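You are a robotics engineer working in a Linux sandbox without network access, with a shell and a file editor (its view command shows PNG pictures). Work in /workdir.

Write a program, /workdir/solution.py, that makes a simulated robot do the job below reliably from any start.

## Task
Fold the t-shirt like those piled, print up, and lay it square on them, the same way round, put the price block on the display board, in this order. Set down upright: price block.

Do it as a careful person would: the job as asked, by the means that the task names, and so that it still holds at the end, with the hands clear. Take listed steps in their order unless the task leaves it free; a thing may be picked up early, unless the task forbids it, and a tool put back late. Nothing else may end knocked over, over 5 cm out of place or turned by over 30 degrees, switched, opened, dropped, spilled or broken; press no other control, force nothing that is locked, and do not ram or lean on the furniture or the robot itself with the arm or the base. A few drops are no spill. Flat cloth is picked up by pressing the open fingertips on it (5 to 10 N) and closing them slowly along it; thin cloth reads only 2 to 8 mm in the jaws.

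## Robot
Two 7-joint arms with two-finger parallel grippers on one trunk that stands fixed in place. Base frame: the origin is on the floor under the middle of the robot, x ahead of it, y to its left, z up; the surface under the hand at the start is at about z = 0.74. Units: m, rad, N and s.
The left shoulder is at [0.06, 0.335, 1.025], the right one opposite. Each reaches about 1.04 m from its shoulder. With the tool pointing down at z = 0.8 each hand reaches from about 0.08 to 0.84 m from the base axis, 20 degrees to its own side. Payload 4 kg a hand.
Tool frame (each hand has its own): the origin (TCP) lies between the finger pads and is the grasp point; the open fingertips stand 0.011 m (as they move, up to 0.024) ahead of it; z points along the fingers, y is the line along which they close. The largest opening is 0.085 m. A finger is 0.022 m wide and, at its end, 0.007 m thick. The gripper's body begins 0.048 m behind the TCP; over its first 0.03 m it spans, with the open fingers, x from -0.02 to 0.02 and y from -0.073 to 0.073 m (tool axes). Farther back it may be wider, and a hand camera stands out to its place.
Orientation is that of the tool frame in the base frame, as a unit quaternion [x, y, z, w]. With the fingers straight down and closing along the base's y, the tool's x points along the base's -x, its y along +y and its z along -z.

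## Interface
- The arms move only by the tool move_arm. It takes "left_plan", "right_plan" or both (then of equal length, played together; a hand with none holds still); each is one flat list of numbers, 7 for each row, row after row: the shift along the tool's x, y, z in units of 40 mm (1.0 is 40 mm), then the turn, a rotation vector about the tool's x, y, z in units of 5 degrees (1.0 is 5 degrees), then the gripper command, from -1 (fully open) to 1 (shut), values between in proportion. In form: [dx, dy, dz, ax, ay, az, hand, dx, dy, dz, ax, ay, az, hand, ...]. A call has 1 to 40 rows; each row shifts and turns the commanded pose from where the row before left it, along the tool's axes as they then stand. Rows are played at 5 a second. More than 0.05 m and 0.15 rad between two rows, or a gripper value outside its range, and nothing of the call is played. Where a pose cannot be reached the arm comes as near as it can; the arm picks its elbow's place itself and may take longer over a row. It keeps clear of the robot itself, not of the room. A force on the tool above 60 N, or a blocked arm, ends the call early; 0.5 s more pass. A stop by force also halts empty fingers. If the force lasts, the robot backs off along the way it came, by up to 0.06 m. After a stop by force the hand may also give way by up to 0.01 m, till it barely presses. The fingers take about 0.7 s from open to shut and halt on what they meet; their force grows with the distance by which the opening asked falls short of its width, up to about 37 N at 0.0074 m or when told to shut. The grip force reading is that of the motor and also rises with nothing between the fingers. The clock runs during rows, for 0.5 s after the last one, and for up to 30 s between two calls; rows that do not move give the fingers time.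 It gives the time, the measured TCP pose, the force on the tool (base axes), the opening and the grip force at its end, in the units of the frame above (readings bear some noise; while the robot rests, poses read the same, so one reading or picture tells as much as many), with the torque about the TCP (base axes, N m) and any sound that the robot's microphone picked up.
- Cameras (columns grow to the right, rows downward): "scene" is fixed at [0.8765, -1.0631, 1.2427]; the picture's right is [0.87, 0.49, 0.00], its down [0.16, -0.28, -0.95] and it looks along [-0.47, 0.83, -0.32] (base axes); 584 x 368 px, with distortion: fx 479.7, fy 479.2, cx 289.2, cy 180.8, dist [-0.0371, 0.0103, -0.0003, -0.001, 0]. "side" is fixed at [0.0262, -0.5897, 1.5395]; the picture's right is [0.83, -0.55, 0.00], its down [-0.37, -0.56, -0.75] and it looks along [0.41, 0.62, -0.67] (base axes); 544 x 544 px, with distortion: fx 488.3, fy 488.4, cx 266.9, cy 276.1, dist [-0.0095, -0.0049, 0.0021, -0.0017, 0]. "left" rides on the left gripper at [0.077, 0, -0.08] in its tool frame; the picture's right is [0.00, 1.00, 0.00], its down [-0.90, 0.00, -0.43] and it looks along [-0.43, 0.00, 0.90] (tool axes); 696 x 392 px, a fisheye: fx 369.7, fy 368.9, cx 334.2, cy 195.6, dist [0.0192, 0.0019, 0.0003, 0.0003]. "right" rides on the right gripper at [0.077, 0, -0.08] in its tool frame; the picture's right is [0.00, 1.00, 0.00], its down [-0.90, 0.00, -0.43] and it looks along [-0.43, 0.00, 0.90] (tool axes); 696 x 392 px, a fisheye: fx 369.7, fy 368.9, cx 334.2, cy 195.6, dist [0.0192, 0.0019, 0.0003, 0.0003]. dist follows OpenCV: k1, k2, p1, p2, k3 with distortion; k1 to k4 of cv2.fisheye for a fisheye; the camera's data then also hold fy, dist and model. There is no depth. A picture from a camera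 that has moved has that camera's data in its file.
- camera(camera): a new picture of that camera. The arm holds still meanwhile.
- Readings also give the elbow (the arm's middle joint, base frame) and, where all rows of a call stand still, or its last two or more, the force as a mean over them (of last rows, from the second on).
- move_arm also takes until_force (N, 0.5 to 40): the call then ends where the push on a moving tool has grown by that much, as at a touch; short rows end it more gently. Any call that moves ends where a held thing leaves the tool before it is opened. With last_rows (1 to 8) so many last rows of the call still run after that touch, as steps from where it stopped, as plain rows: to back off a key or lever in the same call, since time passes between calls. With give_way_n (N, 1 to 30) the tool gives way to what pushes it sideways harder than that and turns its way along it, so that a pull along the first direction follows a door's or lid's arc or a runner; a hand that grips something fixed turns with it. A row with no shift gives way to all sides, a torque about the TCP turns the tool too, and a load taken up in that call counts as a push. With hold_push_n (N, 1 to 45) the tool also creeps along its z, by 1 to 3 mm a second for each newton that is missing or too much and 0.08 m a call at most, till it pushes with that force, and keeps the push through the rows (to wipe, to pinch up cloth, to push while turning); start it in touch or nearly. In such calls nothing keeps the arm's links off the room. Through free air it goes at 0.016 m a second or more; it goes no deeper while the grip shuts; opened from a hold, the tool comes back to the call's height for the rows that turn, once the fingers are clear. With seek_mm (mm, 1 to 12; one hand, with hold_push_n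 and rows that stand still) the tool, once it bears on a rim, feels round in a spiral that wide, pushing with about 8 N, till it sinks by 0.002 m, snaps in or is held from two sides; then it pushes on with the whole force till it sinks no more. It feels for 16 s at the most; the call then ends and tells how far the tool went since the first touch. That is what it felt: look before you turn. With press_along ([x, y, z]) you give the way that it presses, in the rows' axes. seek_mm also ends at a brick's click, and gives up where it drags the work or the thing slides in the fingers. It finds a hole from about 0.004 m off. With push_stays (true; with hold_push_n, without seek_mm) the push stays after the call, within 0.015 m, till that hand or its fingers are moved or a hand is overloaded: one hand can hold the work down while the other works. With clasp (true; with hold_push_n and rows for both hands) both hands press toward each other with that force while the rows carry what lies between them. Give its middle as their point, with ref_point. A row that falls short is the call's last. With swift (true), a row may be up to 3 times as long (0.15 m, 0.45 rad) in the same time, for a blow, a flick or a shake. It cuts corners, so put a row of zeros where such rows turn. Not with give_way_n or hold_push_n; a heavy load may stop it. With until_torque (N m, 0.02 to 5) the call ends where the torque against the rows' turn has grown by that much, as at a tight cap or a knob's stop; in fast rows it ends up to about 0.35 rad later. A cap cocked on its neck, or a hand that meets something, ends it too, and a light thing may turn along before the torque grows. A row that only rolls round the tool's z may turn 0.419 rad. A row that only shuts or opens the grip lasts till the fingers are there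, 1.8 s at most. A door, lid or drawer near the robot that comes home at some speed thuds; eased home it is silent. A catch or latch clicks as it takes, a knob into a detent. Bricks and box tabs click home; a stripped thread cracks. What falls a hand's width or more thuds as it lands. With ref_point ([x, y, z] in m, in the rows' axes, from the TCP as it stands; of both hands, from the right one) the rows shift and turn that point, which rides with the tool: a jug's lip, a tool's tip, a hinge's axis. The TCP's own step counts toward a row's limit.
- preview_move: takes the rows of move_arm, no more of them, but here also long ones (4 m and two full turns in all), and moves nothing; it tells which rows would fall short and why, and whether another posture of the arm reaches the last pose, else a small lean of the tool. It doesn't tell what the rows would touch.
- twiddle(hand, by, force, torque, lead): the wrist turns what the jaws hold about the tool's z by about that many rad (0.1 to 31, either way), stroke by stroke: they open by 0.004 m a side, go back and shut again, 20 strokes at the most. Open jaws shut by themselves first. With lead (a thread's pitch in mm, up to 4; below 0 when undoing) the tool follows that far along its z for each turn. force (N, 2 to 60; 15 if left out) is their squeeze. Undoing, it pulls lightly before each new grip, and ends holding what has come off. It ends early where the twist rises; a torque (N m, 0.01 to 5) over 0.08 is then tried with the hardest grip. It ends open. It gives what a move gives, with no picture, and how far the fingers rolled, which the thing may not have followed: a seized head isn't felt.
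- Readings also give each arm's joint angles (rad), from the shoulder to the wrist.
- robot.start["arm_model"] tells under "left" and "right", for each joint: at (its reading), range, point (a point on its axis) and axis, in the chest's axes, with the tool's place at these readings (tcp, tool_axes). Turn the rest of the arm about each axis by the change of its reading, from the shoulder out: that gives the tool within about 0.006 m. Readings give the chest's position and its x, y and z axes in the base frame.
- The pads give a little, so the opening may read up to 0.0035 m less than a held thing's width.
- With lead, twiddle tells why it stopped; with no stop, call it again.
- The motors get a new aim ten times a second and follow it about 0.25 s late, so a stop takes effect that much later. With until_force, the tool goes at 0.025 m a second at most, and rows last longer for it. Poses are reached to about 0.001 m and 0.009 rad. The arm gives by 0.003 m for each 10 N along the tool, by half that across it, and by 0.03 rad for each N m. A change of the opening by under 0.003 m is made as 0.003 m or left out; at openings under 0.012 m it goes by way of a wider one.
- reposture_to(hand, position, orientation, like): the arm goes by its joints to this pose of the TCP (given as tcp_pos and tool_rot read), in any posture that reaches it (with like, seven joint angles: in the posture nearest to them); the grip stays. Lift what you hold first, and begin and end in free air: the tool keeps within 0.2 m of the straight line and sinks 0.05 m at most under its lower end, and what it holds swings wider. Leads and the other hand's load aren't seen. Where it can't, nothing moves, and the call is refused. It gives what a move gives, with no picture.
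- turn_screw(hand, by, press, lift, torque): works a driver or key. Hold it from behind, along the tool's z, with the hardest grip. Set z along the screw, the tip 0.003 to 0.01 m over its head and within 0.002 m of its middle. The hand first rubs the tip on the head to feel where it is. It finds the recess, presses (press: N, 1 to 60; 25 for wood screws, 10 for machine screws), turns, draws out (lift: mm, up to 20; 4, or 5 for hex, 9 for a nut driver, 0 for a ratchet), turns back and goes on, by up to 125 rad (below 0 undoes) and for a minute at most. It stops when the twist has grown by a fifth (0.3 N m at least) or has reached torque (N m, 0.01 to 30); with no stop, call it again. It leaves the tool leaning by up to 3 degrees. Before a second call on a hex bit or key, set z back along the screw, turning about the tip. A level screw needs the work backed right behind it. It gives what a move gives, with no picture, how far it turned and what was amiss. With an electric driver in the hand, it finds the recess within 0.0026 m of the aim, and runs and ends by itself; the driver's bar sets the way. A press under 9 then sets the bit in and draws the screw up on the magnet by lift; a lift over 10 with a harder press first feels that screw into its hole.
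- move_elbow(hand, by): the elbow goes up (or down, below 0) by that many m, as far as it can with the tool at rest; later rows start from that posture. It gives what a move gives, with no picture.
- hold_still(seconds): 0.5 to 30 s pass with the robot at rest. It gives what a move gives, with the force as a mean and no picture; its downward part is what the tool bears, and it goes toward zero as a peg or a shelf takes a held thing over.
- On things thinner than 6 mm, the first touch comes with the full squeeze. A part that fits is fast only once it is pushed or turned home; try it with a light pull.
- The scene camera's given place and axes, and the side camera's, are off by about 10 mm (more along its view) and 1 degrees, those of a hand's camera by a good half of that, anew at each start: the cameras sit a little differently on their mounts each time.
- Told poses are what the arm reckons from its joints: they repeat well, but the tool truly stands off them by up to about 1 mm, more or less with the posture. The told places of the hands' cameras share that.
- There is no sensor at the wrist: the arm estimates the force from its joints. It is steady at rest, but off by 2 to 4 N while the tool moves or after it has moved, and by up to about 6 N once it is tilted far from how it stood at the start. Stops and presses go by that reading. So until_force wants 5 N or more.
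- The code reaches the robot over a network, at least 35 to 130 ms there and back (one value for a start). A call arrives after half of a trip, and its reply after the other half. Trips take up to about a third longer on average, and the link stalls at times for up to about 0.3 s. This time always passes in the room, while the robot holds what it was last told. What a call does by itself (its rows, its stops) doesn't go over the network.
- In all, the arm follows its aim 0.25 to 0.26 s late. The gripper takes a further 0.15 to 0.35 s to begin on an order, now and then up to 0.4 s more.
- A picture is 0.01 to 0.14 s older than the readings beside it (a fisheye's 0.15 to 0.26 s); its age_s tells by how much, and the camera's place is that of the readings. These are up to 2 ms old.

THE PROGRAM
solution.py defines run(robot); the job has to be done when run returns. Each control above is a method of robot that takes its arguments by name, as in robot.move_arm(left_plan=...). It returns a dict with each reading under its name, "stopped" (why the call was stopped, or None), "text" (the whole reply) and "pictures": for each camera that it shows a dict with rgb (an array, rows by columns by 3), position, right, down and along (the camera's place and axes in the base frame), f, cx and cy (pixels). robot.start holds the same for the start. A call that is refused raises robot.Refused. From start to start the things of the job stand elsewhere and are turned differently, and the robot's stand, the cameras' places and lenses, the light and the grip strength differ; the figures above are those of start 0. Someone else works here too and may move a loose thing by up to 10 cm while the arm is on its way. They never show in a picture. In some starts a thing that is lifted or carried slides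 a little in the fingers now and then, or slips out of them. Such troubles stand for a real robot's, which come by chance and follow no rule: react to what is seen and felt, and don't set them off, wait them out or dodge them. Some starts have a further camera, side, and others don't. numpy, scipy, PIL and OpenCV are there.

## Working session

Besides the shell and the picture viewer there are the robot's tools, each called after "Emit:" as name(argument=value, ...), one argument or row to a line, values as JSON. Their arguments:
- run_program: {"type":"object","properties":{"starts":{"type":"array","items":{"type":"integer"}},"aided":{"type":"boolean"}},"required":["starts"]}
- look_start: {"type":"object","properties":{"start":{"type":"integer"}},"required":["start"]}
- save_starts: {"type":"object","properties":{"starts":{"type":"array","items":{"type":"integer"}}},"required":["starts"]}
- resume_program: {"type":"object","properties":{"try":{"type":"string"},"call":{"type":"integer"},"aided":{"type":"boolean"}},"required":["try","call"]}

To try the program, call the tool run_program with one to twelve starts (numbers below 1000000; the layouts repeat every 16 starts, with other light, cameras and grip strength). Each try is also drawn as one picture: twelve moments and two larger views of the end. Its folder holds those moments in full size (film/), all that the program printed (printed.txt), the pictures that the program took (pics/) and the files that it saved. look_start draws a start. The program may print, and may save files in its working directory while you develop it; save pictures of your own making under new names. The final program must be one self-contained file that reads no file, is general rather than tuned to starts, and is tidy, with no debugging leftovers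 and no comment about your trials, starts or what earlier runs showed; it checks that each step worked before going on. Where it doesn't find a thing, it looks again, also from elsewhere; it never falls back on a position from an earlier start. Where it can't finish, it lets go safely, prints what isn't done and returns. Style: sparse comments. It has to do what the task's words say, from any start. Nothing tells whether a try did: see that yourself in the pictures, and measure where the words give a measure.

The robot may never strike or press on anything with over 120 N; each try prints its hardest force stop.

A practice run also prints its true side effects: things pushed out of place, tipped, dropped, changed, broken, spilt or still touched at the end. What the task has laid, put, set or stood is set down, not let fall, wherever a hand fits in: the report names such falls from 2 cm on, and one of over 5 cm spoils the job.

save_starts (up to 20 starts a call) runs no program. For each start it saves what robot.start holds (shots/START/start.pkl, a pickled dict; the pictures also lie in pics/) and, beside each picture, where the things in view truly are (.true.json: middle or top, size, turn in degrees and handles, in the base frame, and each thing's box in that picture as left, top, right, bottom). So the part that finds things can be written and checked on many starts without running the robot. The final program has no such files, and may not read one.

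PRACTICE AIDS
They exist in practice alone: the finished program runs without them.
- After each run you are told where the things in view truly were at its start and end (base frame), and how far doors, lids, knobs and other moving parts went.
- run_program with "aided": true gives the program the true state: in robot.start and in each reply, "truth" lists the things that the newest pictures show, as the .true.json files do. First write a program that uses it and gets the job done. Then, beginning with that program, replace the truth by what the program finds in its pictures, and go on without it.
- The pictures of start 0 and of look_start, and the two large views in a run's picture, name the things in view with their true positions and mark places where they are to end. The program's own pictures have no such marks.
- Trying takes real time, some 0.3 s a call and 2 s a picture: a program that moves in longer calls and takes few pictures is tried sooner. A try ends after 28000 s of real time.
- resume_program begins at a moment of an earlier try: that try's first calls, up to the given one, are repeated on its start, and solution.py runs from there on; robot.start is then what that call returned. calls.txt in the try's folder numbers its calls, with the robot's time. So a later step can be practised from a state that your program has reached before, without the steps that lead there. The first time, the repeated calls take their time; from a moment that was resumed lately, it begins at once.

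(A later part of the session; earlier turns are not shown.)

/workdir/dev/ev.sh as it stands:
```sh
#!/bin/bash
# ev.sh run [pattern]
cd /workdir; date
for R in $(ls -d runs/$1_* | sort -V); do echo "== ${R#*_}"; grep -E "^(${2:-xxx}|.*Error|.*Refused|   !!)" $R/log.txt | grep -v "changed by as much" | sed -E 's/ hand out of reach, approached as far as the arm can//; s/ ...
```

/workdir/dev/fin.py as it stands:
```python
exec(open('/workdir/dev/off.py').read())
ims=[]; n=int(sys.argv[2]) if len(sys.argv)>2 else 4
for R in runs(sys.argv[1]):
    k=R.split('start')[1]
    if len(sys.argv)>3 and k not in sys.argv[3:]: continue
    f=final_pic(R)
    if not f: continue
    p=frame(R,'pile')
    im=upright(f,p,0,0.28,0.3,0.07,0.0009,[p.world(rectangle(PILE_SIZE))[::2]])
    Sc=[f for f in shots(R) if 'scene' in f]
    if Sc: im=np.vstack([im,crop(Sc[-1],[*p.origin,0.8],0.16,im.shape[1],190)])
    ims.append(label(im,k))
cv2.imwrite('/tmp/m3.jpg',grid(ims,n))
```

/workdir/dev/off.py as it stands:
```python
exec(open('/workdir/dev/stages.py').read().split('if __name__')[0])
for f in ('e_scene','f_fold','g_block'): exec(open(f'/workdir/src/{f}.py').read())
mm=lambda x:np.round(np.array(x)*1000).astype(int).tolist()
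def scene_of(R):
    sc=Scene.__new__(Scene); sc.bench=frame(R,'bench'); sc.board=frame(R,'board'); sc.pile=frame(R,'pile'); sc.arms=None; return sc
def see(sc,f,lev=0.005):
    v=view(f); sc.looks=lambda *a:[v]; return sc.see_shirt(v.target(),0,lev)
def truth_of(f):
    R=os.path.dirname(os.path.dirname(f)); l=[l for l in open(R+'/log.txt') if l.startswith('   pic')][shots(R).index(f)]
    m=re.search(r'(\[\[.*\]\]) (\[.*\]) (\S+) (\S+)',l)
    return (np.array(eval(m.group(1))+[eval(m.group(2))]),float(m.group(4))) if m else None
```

Emit:
run_program(
  starts=[44,45,46,47,52,53,54,55,56,57,58,59],
  aided=true,
)

```text
start 44: the program ran to its end; ended at 202 s after 88 calls; force stops 0; side effects: none; picture: runs/022_start44/film.png
truly, at the start (base frame, m): yellow t-shirt middle [0.678, -0.338, 0.772], its own corners (two of the hem, then the upper outer ends) [[0.599, -0.327, 0.741], [0.672, -0.334, 0.741], [0.707, -0.445, 0.741], [0.639, -0.252, 0.741]], the middle of its top edge [0.756, -0.377, 0.745], 21% lying open; price block middle [0.588, 0.545, 0.758], turned -91.0 degrees; display board top [0.509, 0.3, 0.752], turned -93.0 degrees; folded yellow t-shirt middle [0.672, 0.289, 0.783], turned -92.0 degrees; display board middle [0.639, 0.293, 0.746], turned -93.0 degrees; folded yellow t-shirt middle [0.675, 0.292, 0.762], turned -94.0 degrees
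truly, at the end (base frame, m): yellow t-shirt middle [0.676, 0.278, 0.803], its own corners (two of the hem, then the upper outer ends) [[0.76, 0.341, 0.795], [0.749, 0.172, 0.762], [0.769, 0.227, 0.795], [0.748, 0.259, 0.801]], the middle of its top edge [0.795, 0.287, 0.788], 33% lying open; price block middle [0.506, 0.301, 0.77], turned -93.0 degrees; display board top [0.509, 0.3, 0.752], turned -93.0 degrees; folded yellow t-shirt middle [0.672, 0.289, 0.783], turned -92.0 degrees; display board middle [0.639, 0.293, 0.746], turned -93.0 degrees; folded yellow t-shirt middle [0.675, 0.292, 0.762], turned -94.0 degrees

start 45: the program ran to its end; ended at 212 s after 89 calls; force stops 0; side effects: none; picture: runs/022_start45/film.png
truly, at the start (base frame, m): yellow t-shirt middle [0.645, -0.473, 0.772], its own corners (two of the hem, then the upper outer ends) [[0.57, -0.448, 0.741], [0.64, -0.467, 0.741], [0.655, -0.583, 0.741], [0.623, -0.381, 0.741]], the middle of its top edge [0.715, -0.525, 0.745], 20% lying open; price block middle [0.534, 0.4, 0.758], turned -64.0 degrees; display board top [0.452, 0.15, 0.752], turned -85.0 degrees; folded yellow t-shirt middle [0.615, 0.161, 0.783], turned -84.0 degrees; display board middle [0.582, 0.161, 0.746], turned -85.0 degrees; folded yellow t-shirt middle [0.618, 0.165, 0.762], turned -86.0 degrees
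truly, at the end (base frame, m): yellow t-shirt middle [0.607, 0.156, 0.807], its own corners (two of the hem, then the upper outer ends) [[0.695, 0.212, 0.795], [0.699, 0.118, 0.797], [0.667, 0.191, 0.806], [0.675, 0.135, 0.801]], the middle of its top edge [0.723, 0.169, 0.795], 27% lying open; price block middle [0.45, 0.151, 0.77], turned -85.0 degrees; display board top [0.452, 0.15, 0.752], turned -85.0 degrees; folded yellow t-shirt middle [0.615, 0.161, 0.783], turned -84.0 degrees; display board middle [0.582, 0.161, 0.746], turned -85.0 degrees; folded yellow t-shirt middle [0.618, 0.165, 0.762], turned -86.0 degrees

start 46: the program ran to its end; ended at 204 s after 87 calls; force stops 0; side effects: none; picture: runs/022_start46/film.png
truly, at the start (base frame, m): yellow t-shirt middle [0.518, 0.024, 0.772], its own corners (two of the hem, then the upper outer ends) [[0.447, -0.013, 0.741], [0.51, 0.024, 0.741], [0.603, -0.046, 0.741], [0.436, 0.072, 0.741]], the middle of its top edge [0.604, 0.037, 0.745], 20% lying open; price block middle [0.413, 0.911, 0.758], turned -81.0 degrees; display board top [0.381, 0.712, 0.752], turned -105.0 degrees; folded yellow t-shirt middle [0.538, 0.667, 0.783], turned -105.0 degrees; folded yellow t-shirt middle [0.542, 0.669, 0.762], turned -106.0 degrees; display board middle [0.507, 0.678, 0.746], turned -105.0 degrees
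truly, at the end (base frame, m): yellow t-shirt middle [0.513, 0.669, 0.808], its own corners (two of the hem, then the upper outer ends) [[0.605, 0.685, 0.801], [0.574, 0.607, 0.799], [0.561, 0.676, 0.807], [0.559, 0.62, 0.804]], the middle of its top edge [0.636, 0.641, 0.795], 28% lying open; price block middle [0.376, 0.718, 0.77], turned -105.0 degrees; display board top [0.381, 0.712, 0.752], turned -105.0 degrees; folded yellow t-shirt middle [0.538, 0.667, 0.783], turned -105.0 degrees; display board middle [0.507, 0.678, 0.746], turned -105.0 degrees; folded yellow t-shirt middle [0.542, 0.669, 0.762], turned -106.0 degrees

start 47: the program ran to its end; ended at 234 s after 95 calls; force stops 0; side effects: none; picture: runs/022_start47/film.png
truly, at the start (base frame, m): yellow t-shirt middle [0.459, -0.403, 0.772], its own corners (two of the hem, then the upper outer ends) [[0.382, -0.422, 0.741], [0.452, -0.401, 0.741], [0.526, -0.491, 0.741], [0.392, -0.337, 0.741]], the middle of its top edge [0.546, -0.411, 0.745], 21% lying open; price block middle [0.43, 0.504, 0.758], turned -69.0 degrees; display board top [0.365, 0.31, 0.752], turned -93.0 degrees; folded yellow t-shirt middle [0.528, 0.298, 0.783], turned -93.0 degrees; folded yellow t-shirt middle [0.531, 0.301, 0.762], turned -94.0 degrees; display board middle [0.495, 0.302, 0.746], turned -93.0 degrees
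truly, at the end (base frame, m): yellow t-shirt middle [0.517, 0.282, 0.805], its own corners (two of the hem, then the upper outer ends) [[0.597, 0.354, 0.8], [0.58, 0.187, 0.765], [0.61, 0.251, 0.797], [0.591, 0.273, 0.797]], the middle of its top edge [0.639, 0.291, 0.795], 32% lying open; price block middle [0.358, 0.31, 0.77], turned -94.0 degrees; display board top [0.365, 0.31, 0.752], turned -93.0 degrees; folded yellow t-shirt middle [0.528, 0.298, 0.783], turned -93.0 degrees; display board middle [0.495, 0.302, 0.746], turned -93.0 degrees; folded yellow t-shirt middle [0.531, 0.301, 0.762], turned -94.0 degrees

start 52: the program ran to its end; ended at 233 s after 98 calls; force stops 0; side effects: none; picture: runs/022_start52/film.png
truly, at the start (base frame, m): yellow t-shirt middle [0.443, -0.579, 0.772], its own corners (two of the hem, then the upper outer ends) [[0.364, -0.569, 0.741], [0.437, -0.575, 0.741], [0.473, -0.685, 0.741], [0.403, -0.494, 0.741]], the middle of its top edge [0.521, -0.618, 0.745], 21% lying open; price block middle [0.411, 0.31, 0.758], turned -92.0 degrees; display board top [0.377, 0.084, 0.752], turned -88.0 degrees; folded yellow t-shirt middle [0.54, 0.087, 0.783], turned -88.0 degrees; display board middle [0.507, 0.088, 0.746], turned -88.0 degrees; folded yellow t-shirt middle [0.543, 0.09, 0.762], turned -89.0 degrees
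truly, at the end (base frame, m): yellow t-shirt middle [0.547, 0.095, 0.804], its own corners (two of the hem, then the upper outer ends) [[0.607, 0.21, 0.755], [0.625, 0.002, 0.796], [0.626, 0.079, 0.803], [0.636, 0.165, 0.795]], the middle of its top edge [0.667, 0.075, 0.783], 34% lying open; price block middle [0.376, 0.088, 0.77], turned -88.0 degrees; display board top [0.377, 0.084, 0.752], turned -88.0 degrees; folded yellow t-shirt middle [0.54, 0.087, 0.783], turned -88.0 degrees; display board middle [0.507, 0.088, 0.746], turned -88.0 degrees; folded yellow t-shirt middle [0.543, 0.09, 0.762], turned -89.0 degrees

start 53: the program ran to its end; ended at 215 s after 95 calls; force stops 0; side effects: none; picture: runs/022_start53/film.png
truly, at the start (base frame, m): yellow t-shirt middle [0.505, -0.268, 0.772], its own corners (two of the hem, then the upper outer ends) [[0.426, -0.275, 0.741], [0.498, -0.265, 0.741], [0.557, -0.365, 0.741], [0.448, -0.193, 0.741]], the middle of its top edge [0.589, -0.289, 0.745], 21% lying open; price block middle [0.472, 0.503, 0.758], turned -101.0 degrees; display board top [0.426, 0.291, 0.752], turned -88.0 degrees; folded yellow t-shirt middle [0.589, 0.295, 0.783], turned -87.0 degrees; folded yellow t-shirt middle [0.592, 0.299, 0.762], turned -88.0 degrees; display board middle [0.556, 0.296, 0.746], turned -88.0 degrees
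truly, at the end (base frame, m): yellow t-shirt middle [0.581, 0.297, 0.805], its own corners (two of the hem, then the upper outer ends) [[0.65, 0.395, 0.784], [0.66, 0.267, 0.796], [0.636, 0.341, 0.804], [0.669, 0.308, 0.796]], the middle of its top edge [0.709, 0.298, 0.794], 31% lying open; price block middle [0.422, 0.288, 0.77], turned -88.0 degrees; display board top [0.426, 0.291, 0.752], turned -88.0 degrees

start 54: the program ran to its end; ended at 212 s after 84 calls; force stops 0; side effects: none; picture: runs/022_start54/film.png
truly, at the start (base frame, m): yellow t-shirt middle [0.707, -0.388, 0.772], its own corners (two of the hem, then the upper outer ends) [[0.63, -0.367, 0.741], [0.702, -0.382, 0.741], [0.723, -0.497, 0.741], [0.679, -0.297, 0.741]], the middle of its top edge [0.779, -0.436, 0.745], 20% lying open; price block middle [0.599, 0.504, 0.758], turned -114.0 degrees; display board top [0.569, 0.258, 0.752], turned -95.0 degrees; folded yellow t-shirt middle [0.732, 0.241, 0.783], turned -95.0 degrees; display board middle [0.699, 0.246, 0.746], turned -95.0 degrees; folded yellow t-shirt middle [0.735, 0.244, 0.762], turned -96.0 degrees
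truly, at the end (base frame, m): yellow t-shirt middle [0.722, 0.245, 0.808], its own corners (two of the hem, then the upper outer ends) [[0.819, 0.283, 0.798], [0.774, 0.187, 0.807], [0.753, 0.283, 0.813], [0.778, 0.211, 0.804]], the middle of its top edge [0.847, 0.228, 0.796], 28% lying open; price block middle [0.568, 0.257, 0.77], turned -95.0 degrees; display board top [0.569, 0.258, 0.752], turned -95.0 degrees; folded yellow t-shirt middle [0.732, 0.241, 0.783], turned -95.0 degrees; display board middle [0.699, 0.246, 0.746], turned -95.0 degrees; folded yellow t-shirt middle [0.735, 0.244, 0.762], turned -96.0 degrees

start 55: the program ran to its end; ended at 241 s after 101 calls; force stops 0; side effects: none; picture: runs/022_start55/film.png
truly, at the start (base frame, m): yellow t-shirt middle [0.389, -0.446, 0.772], its own corners (two of the hem, then the upper outer ends) [[0.313, -0.467, 0.741], [0.382, -0.444, 0.741], [0.458, -0.532, 0.741], [0.32, -0.382, 0.741]], the middle of its top edge [0.476, -0.451, 0.745], 21% lying open; price block middle [0.358, 0.454, 0.758], turned -83.0 degrees; display board top [0.311, 0.197, 0.752], turned -93.0 degrees; folded yellow t-shirt middle [0.474, 0.187, 0.783], turned -92.0 degrees; folded yellow t-shirt middle [0.477, 0.19, 0.762], turned -94.0 degrees; display board middle [0.441, 0.191, 0.746], turned -93.0 degrees
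truly, at the end (base frame, m): yellow t-shirt middle [0.47, 0.181, 0.805], its own corners (two of the hem, then the upper outer ends) [[0.558, 0.241, 0.797], [0.536, 0.071, 0.772], [0.543, 0.171, 0.809], [0.555, 0.179, 0.795]], the middle of its top edge [0.586, 0.181, 0.795], 32% lying open; price block middle [0.307, 0.202, 0.77], turned -93.0 degrees; display board top [0.311, 0.197, 0.752], turned -93.0 degrees; folded yellow t-shirt middle [0.474, 0.187, 0.783], turned -92.0 degrees; display board middle [0.441, 0.191, 0.746], turned -93.0 degrees; folded yellow t-shirt middle [0.477, 0.19, 0.762], turned -94.0 degrees

start 56: the program ran to its end; ended at 205 s after 84 calls; force stops 0; side effects: none; picture: runs/022_start56/film.png
truly, at the start (base frame, m): yellow t-shirt middle [0.563, -0.428, 0.772], its own corners (two of the hem, then the upper outer ends) [[0.484, -0.43, 0.741], [0.557, -0.425, 0.741], [0.609, -0.529, 0.741], [0.511, -0.35, 0.741]], the middle of its top edge [0.647, -0.454, 0.745], 20% lying open; price block middle [0.456, 0.411, 0.758], turned -96.0 degrees; display board top [0.423, 0.177, 0.752], turned -83.0 degrees; folded yellow t-shirt middle [0.585, 0.196, 0.783], turned -82.0 degrees; folded yellow t-shirt middle [0.587, 0.2, 0.762], turned -83.0 degrees; display board middle [0.552, 0.194, 0.746], turned -83.0 degrees
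truly, at the end (base frame, m): yellow t-shirt middle [0.588, 0.203, 0.806], its own corners (two of the hem, then the upper outer ends) [[0.664, 0.308, 0.795], [0.676, 0.157, 0.802], [0.613, 0.228, 0.805], [0.686, 0.223, 0.795]], the middle of its top edge [0.705, 0.195, 0.792], 29% lying open; price block middle [0.417, 0.175, 0.77], turned -83.0 degrees; display board top [0.423, 0.177, 0.752], turned -83.0 degrees; folded yellow t-shirt middle [0.585, 0.196, 0.783], turned -82.0 degrees; display board middle [0.552, 0.194, 0.746], turned -83.0 degrees; folded yellow t-shirt middle [0.587, 0.2, 0.762], turned -83.0 degrees

start 57: the program ran to its end; ended at 196 s after 88 calls; force stops 0; side effects: none; picture: runs/022_start57/film.png
truly, at the start (base frame, m): yellow t-shirt middle [0.6, -0.462, 0.772], its own corners (two of the hem, then the upper outer ends) [[0.522, -0.471, 0.741], [0.593, -0.458, 0.741], [0.656, -0.557, 0.741], [0.54, -0.388, 0.741]], the middle of its top edge [0.686, -0.479, 0.745], 20% lying open; price block middle [0.585, 0.46, 0.758], turned -72.0 degrees; display board top [0.532, 0.228, 0.752], turned -103.0 degrees; folded yellow t-shirt middle [0.691, 0.19, 0.783], turned -102.0 degrees; display board middle [0.659, 0.2, 0.746], turned -103.0 degrees; folded yellow t-shirt middle [0.694, 0.193, 0.762], turned -103.0 degrees
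truly, at the end (base frame, m): yellow t-shirt middle [0.685, 0.192, 0.808], its own corners (two of the hem, then the upper outer ends) [[0.792, 0.222, 0.795], [0.761, 0.135, 0.803], [0.745, 0.228, 0.807], [0.732, 0.13, 0.809]], the middle of its top edge [0.803, 0.172, 0.795], 26% lying open; price block middle [0.527, 0.23, 0.77], turned -103.0 degrees; display board top [0.532, 0.228, 0.752], turned -103.0 degrees; folded yellow t-shirt middle [0.691, 0.19, 0.783], turned -102.0 degrees; display board middle [0.659, 0.2, 0.746], turned -103.0 degrees; folded yellow t-shirt middle [0.694, 0.193, 0.762], turned -103.0 degrees

start 58: the program ran to its end; ended at 193 s after 76 calls; force stops 0; side effects: none; picture: runs/022_start58/film.png
truly, at the start (base frame, m): yellow t-shirt middle [0.622, -0.396, 0.772], its own corners (two of the hem, then the upper outer ends) [[0.548, -0.37, 0.741], [0.618, -0.39, 0.741], [0.63, -0.506, 0.741], [0.601, -0.304, 0.741]], the middle of its top edge [0.691, -0.449, 0.745], 20% lying open; price block middle [0.481, 0.453, 0.758], turned -114.0 degrees; display board top [0.411, 0.251, 0.752], turned -99.0 degrees; folded yellow t-shirt middle [0.572, 0.224, 0.783], turned -98.0 degrees; folded yellow t-shirt middle [0.575, 0.226, 0.762], turned -100.0 degrees; display board middle [0.539, 0.231, 0.746], turned -99.0 degrees
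truly, at the end (base frame, m): yellow t-shirt middle [0.554, 0.225, 0.807], its own corners (two of the hem, then the upper outer ends) [[0.646, 0.238, 0.801], [0.644, 0.183, 0.798], [0.597, 0.237, 0.808], [0.593, 0.179, 0.805]], the middle of its top edge [0.668, 0.207, 0.795], 27% lying open; price block middle [0.481, 0.453, 0.758], turned -114.0 degrees; display board top [0.411, 0.251, 0.752], turned -99.0 degrees; folded yellow t-shirt middle [0.571, 0.224, 0.783], turned -98.0 degrees; folded yellow t-shirt middle [0.575, 0.226, 0.762], turned -100.0 degrees; display board middle [0.539, 0.231, 0.746], turned -99.0 degrees

start 59: the program ran to its end; ended at 240 s after 101 calls; force stops 0; side effects: none; picture: runs/022_start59/film.png
truly, at the start (base frame, m): yellow t-shirt middle [0.592, -0.377, 0.772], its own corners (two of the hem, then the upper outer ends) [[0.514, -0.393, 0.741], [0.584, -0.375, 0.741], [0.655, -0.467, 0.741], [0.526, -0.309, 0.741]], the middle of its top edge [0.678, -0.387, 0.745], 21% lying open; price block middle [0.478, 0.461, 0.758], turned -99.0 degrees; display board top [0.424, 0.271, 0.752], turned -99.0 degrees; folded yellow t-shirt middle [0.585, 0.242, 0.783], turned -99.0 degrees; folded yellow t-shirt middle [0.588, 0.245, 0.762], turned -100.0 degrees; display board middle [0.553, 0.25, 0.746], turned -99.0 degrees
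truly, at the end (base frame, m): yellow t-shirt middle [0.583, 0.243, 0.807], its own corners (two of the hem, then the upper outer ends) [[0.68, 0.311, 0.797], [0.622, 0.184, 0.806], [0.65, 0.252, 0.809], [0.676, 0.22, 0.794]], the middle of its top edge [0.702, 0.218, 0.788], 30% lying open; price block middle [0.422, 0.273, 0.77], turned -99.0 degrees; display board top [0.424, 0.271, 0.752], turned -99.0 degrees; folded yellow t-shirt middle [0.585, 0.242, 0.783], turned -99.0 degrees; display board middle [0.553, 0.25, 0.746], turned -99.0 degrees; folded yellow t-shirt middle [0.588, 0.245, 0.762], turned -100.0 degrees
```

```bash
cd /workdir && dev/ev.sh 022 "Trouble in" 100 | tr '\n' ' ' | sed 's/== /\n/g' | awk 'NF>1'; python3 dev/tab.py 022; for R in $(ls -d runs/022_*); do echo ${R#*start} $(grep see_collar $R/log.txt | cut -d' ' -f2-4); done; python3 dev/fin.py 022 4; python3 dev/stages.py 022 0.002
```

```text
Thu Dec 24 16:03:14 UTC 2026 
start58    !! 69 right: row 10: joint 6, 7 at its end ; short by 0.019 m and 0.035 rad) [0.555, 0.133, 0.384    !! 70 right: row 1 [0.553, 0.133, 0.382, 1.686, -0.012, 0.939, -0.019] [-1.082, 1.332, -2.033, 1.    !! 71 right: row 1: joint 6, 7 at its end ; short by 0.012 m and 0.017 rad) [0.555, 0.131, 0.382,    !! 72 right: row 1 [0.555, 0.131, 0.382, 1.693, -0.01, 0.932, -0.023] [-1.089, 1.326, -2.026, 1.1    !! 73 right: row 1: joint 6, 7 at its end ; short by 0.01 m and 0.017 rad) [0.559, 0.129, 0.382,     !! 74 right: row 1 [0.559, 0.129, 0.382, 1.689, -0.005, 0.937, -0.035] [-1.091, 1.326, -2.025, 1.    !! 75 right: row 1: joint 6, 7 at its end ; short by 0.008 m and 0.0 rad) [0.559, 0.131, 0.382, 1    !! 76 right: row 1 [0.559, 0.131, 0.382, 1.693, -0.005, 0.934, -0.035] [-1.093, 1.328, -2.023, 1. Trouble in go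 a hand did not get there Trouble in run a hand did not get there 
start59    !! 87 stopped in left hand): the held thing left the tool; the commanded pose is now the measured Trouble in go stopped in left hand): the held thing left the tool; the commanded pose is now the mea Trouble in move stopped in left hand): the held thing left the tool; the commanded pose is now the m 
44 hemW 145 L [214, 212] W [173, 166] hem [[27, -4], [26, -13]] -> [[85, 56], [79, -114]] [2, -31] neck [122, 3] top 53 [34] w ['3.9', '1.6'] held [121, 31]
45 hemW 135 L [215, 205] W [178, 166] hem [[21, -15], [11, -36]] -> [[84, 39], [78, -55]] [2, 4] neck [107, -7] top 43 [39] w ['5.6', '5.6'] held [113, 8]
46 hemW 137 L [214, 211] W [174, 174] hem [[28, 4], [25, -29]] -> [[59, 31], [48, -52]] [8, 6] neck [100, -4] top 44 [50] w ['10.0', '7.2'] held [101, -16]
47 hemW 153 L [220, 215] W [182, 181] hem [[44, 6], [35, -34]] -> [[70, 59], [58, -108]] [7, -28] neck [114, -2] top 47 [35] w ['4.7', '3.7'] held [121, 15]
52 hemW 147 L [217, 219] W [165, 166] hem [[35, 7], [39, -7]] -> [[70, 115], [76, -94]] [-38, 3] neck [122, -23] top 47 [36] w ['2.0', '4.8'] held [124, -37]
53 hemW 151 L [215, 211] W [180, 177] hem [[21, 5], [23, -39]] -> [[64, 97], [66, -31]] [-9, 3] neck [117, -3] top 37 [35] w ['5.2', '6.7'] held [121, -20]
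54 hemW 152 L [209, 221] W [180, 178] hem [[22, 17], [40, -25]] -> [[80, 47], [41, -51]] [5, 14] neck [112, -6] top 59 [37] w ['6.7', '7.8'] held [117, -3]
55 hemW 134 L [213, 212] W [174, 169] hem [[47, 24], [53, -36]] -> [[84, 53], [66, -117]] [4, -21] neck [113, -6] top 51 [41] w ['4.0', '2.1'] held [125, 16]
56 hemW 135 L [208, 209] W [168, 160] hem [[34, -18], [23, -14]] -> [[94, 99], [83, -52]] [2, 9] neck [117, -19] top 42 [42] w ['4.0', '5.3'] held [122, -21]
57 hemW 136 L [209, 204] W [167, 168] hem [[15, -17], [6, -19]] -> [[93, 50], [80, -41]] [2, 10] neck [114, 3] top 43 [41] w ['5.1', '5.5'] held [115, 19]
/workdir/runs/022_start58 TypeError('expected str, bytes or os.PathLike object, not NoneType')
59 hemW 133 L [217, 224] W [168, 160] hem [[41, -19], [48, -9]] -> [[81, 79], [41, -55]] [4, 13] neck [116, -10] top 48 [38] w ['2.9', '3.6'] held [118, -10]
44 [0.109, 0.04] 0.017 [0.118, 0.032] 0.017 [0.111, 0.011] 0.019 [0.114, 0.01] 0.02 [0.112, 0.008] 0.026
45 [0.109, 0.018] 0.017 [0.116, 0.016] 0.021 [0.116, -0.003] 0.019 [0.115, -0.002] 0.024 [0.131, 0.009] 0.035
46 [0.112, 0.002] 0.02 [0.103, -0.031] 0.026 [0.115, 0.0] 0.017 [0.123, -0.009] 0.028 [0.099, 0.008] 0.033
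47 [0.11, 0.025] 0.026 [0.109, 0.024] 0.02 [0.103, 0.012] 0.023 [0.112, 0.004] 0.021 [0.102, 0.005] 0.033
52 [0.114, -0.034] 0.015 [0.112, -0.039] 0.013 [0.109, -0.019] 0.016 [0.119, 0.009] 0.015 [0.118, 0.006] 0.031
53 [0.108, -0.013] 0.023 [0.111, -0.014] 0.027 [0.113, 0.006] 0.025 [0.112, 0.003] 0.024 [0.109, 0.006] 0.031
54 [0.118, 0.017] 0.022 [0.127, -0.012] 0.019 [0.115, -0.001] 0.038
55 [0.115, 0.023] 0.021 [0.108, 0.022] 0.022 [0.107, 0.014] 0.025 [0.103, 0.011] 0.025 [0.108, 0.005] 0.027 [0.103, 0.003] 0.026 [0.138, 0.008] 0.037
56 [0.115, 0.002] 0.019 [0.115, 0.003] 0.017 [0.111, 0.0] 0.029
57 [0.119, 0.026] 0.021 [0.105, 0.0] 0.017 [0.119, 0.011] 0.024 [0.116, 0.009] 0.022 [0.136, 0.001] 0.037
58 [0.107, 0.005] 0.024 [0.106, 0.005] 0.024
59 [0.124, 0.001] 0.021 [0.127, 0.001] 0.018 [0.122, -0.001] 0.034
```

View /tmp/m3.jpg

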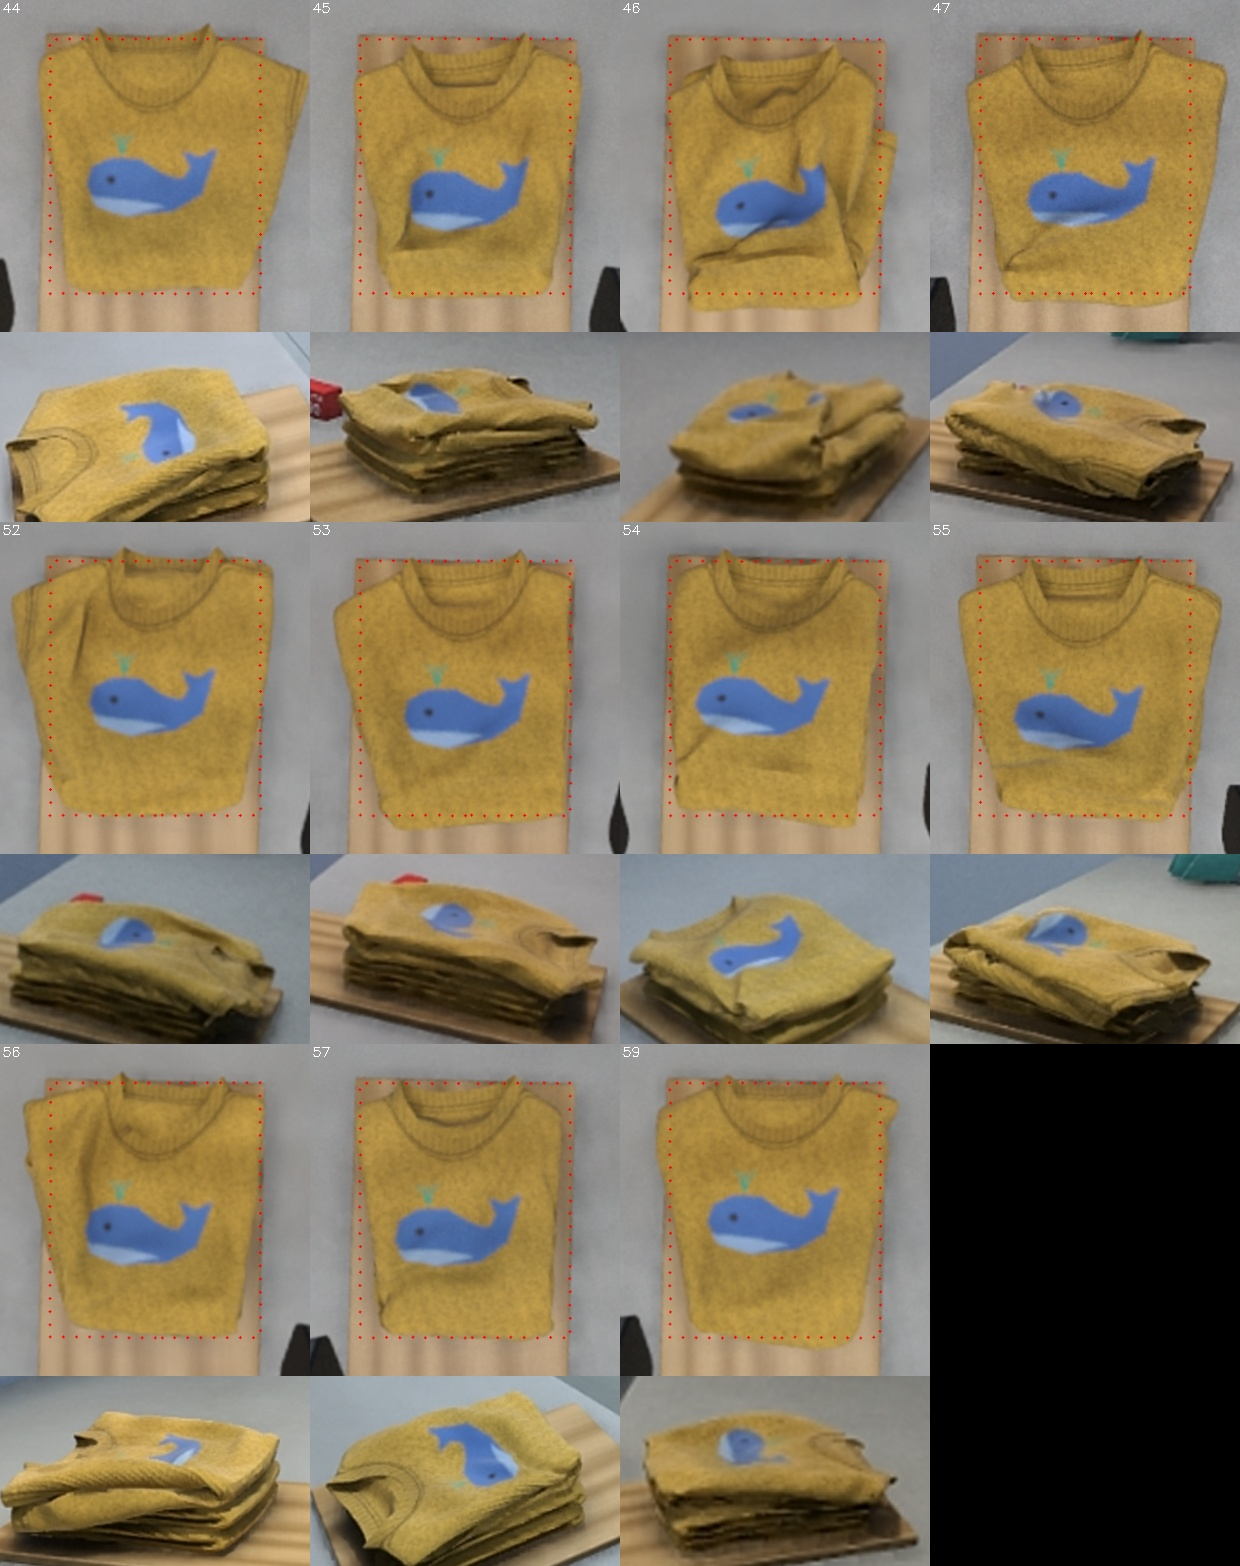

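```bash
cd /workdir && tail -32 runs/022_start58/log.txt | cut -c1-330 | head -16; sed -n '62,72p' runs/022_start58/calls.txt | cut -c1-150; grep -A12 ">lay_on_pile" runs/022_start58/log.txt | grep -v pic | cut -c1-250
```

```text
   !! 76 right hand out of reach, approached as far as the arm can: row 1 [0.559, 0.131, 0.382, 1.693, -0.005, 0.934, -0.035] [-1.093, 1.328, -2.023, 1.136, -1.82, -2.047, 3.065]
Trouble in go a hand did not get there
Trouble in run a hand did not get there
Traceback (most recent call last):
  File "solution.py", line 1049, in run
    _run(Spy(robot))
    ~~~~^^^^^^^^^^^^
  File "solution.py", line 985, in run
    _run0(robot)
    ~~~~~^^^^^^^
  File "solution.py", line 974, in run
    Folding(scene).run()
    ~~~~~~~~~~~~~~~~~~^^
  File "solution.py", line 1008, in g
    try: r = f(*a, **k)
             ~^^^^^^^^^
62 169.4 s move_arm
63 172.7 s move_arm
64 172.7 s camera
65 172.8 s camera
66 175.2 s move_arm
67 181.6 s move_arm
68 184.3 s move_arm
69 187.2 s move_arm
70 188.1 s move_elbow
71 188.8 s move_arm
72 189.7 s move_elbow
>lay_on_pile #57   [0.448, -0.22] 12.1
pinch t=163 real=951 | l at=[0.618, -0.111, -0.002] w=7.9 F=[-1.5, 0.4, 6.4] o=[5, -23, -78] | r at=[0.647, -0.245, -0.002] w=6.7 F=[-2.6, 0.1, 12.8] o=[-5, 23, 102]
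carry t=166 real=983 | l at=[0.492, -0.139, 0.3] w=7.6 F=[-0.9, 1.0, -0.5] o=[5, -24, -78] | r at=[0.52, -0.272, 0.3] w=6.5 F=[-3.6, -1.1, 0.5] o=[-5, 24, 102]
take_by_fold {'left': array([0.18946985, 0.07032345]), 'right': array([ 0.18900897, -0.06578965])} #61
carry t=169 real=1025 | l at=[0.739, 0.274, 0.272] w=7.6 F=[-0.9, -0.1, 0.4] o=[17, -27, -98] | r at=[0.721, 0.139, 0.272] w=6.0 F=[-0.9, -0.2, 1.2] o=[23, 22, 82]
carry t=173 real=1072 | l at=[0.503, 0.305, 0.093] w=7.6 F=[1.1, 0.7, 1.1] o=[7, -26, -98] | r at=[0.486, 0.17, 0.093] w=6.0 F=[-2.1, -0.3, -0.2] o=[13, 23, 82]
see_collar [0.107, 0.005] 0.024 #64
see_collar [0.106, 0.005] 0.024 #65
carry t=175 real=1119 | l at=[0.492, 0.307, 0.065] w=7.2 F=[-0.5, -0.9, 0.8] o=[26, -29, -98] | r at=[0.474, 0.172, 0.065] w=6.0 F=[-0.8, 0.8, 2.2] o=[38, 20, 82]
   !! 69 right hand out of reach, approached as far as the arm can: row 10 (row 10: joint 6, 7 at its end (1 is at the shoulder); short by 0.019 m and 0.035 rad) [0.555, 0.133, 0.384, 1.684, -0.014, 0.939, -0.021] [-1.084, 1.333, -2.037, 1.15, -1.834
   !! 70 right hand out of reach, approached as far as the arm can: row 1 [0.553, 0.133, 0.382, 1.686, -0.012, 0.939, -0.019] [-1.082, 1.332, -2.033, 1.154, -1.833, -2.049, 3.061]
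```

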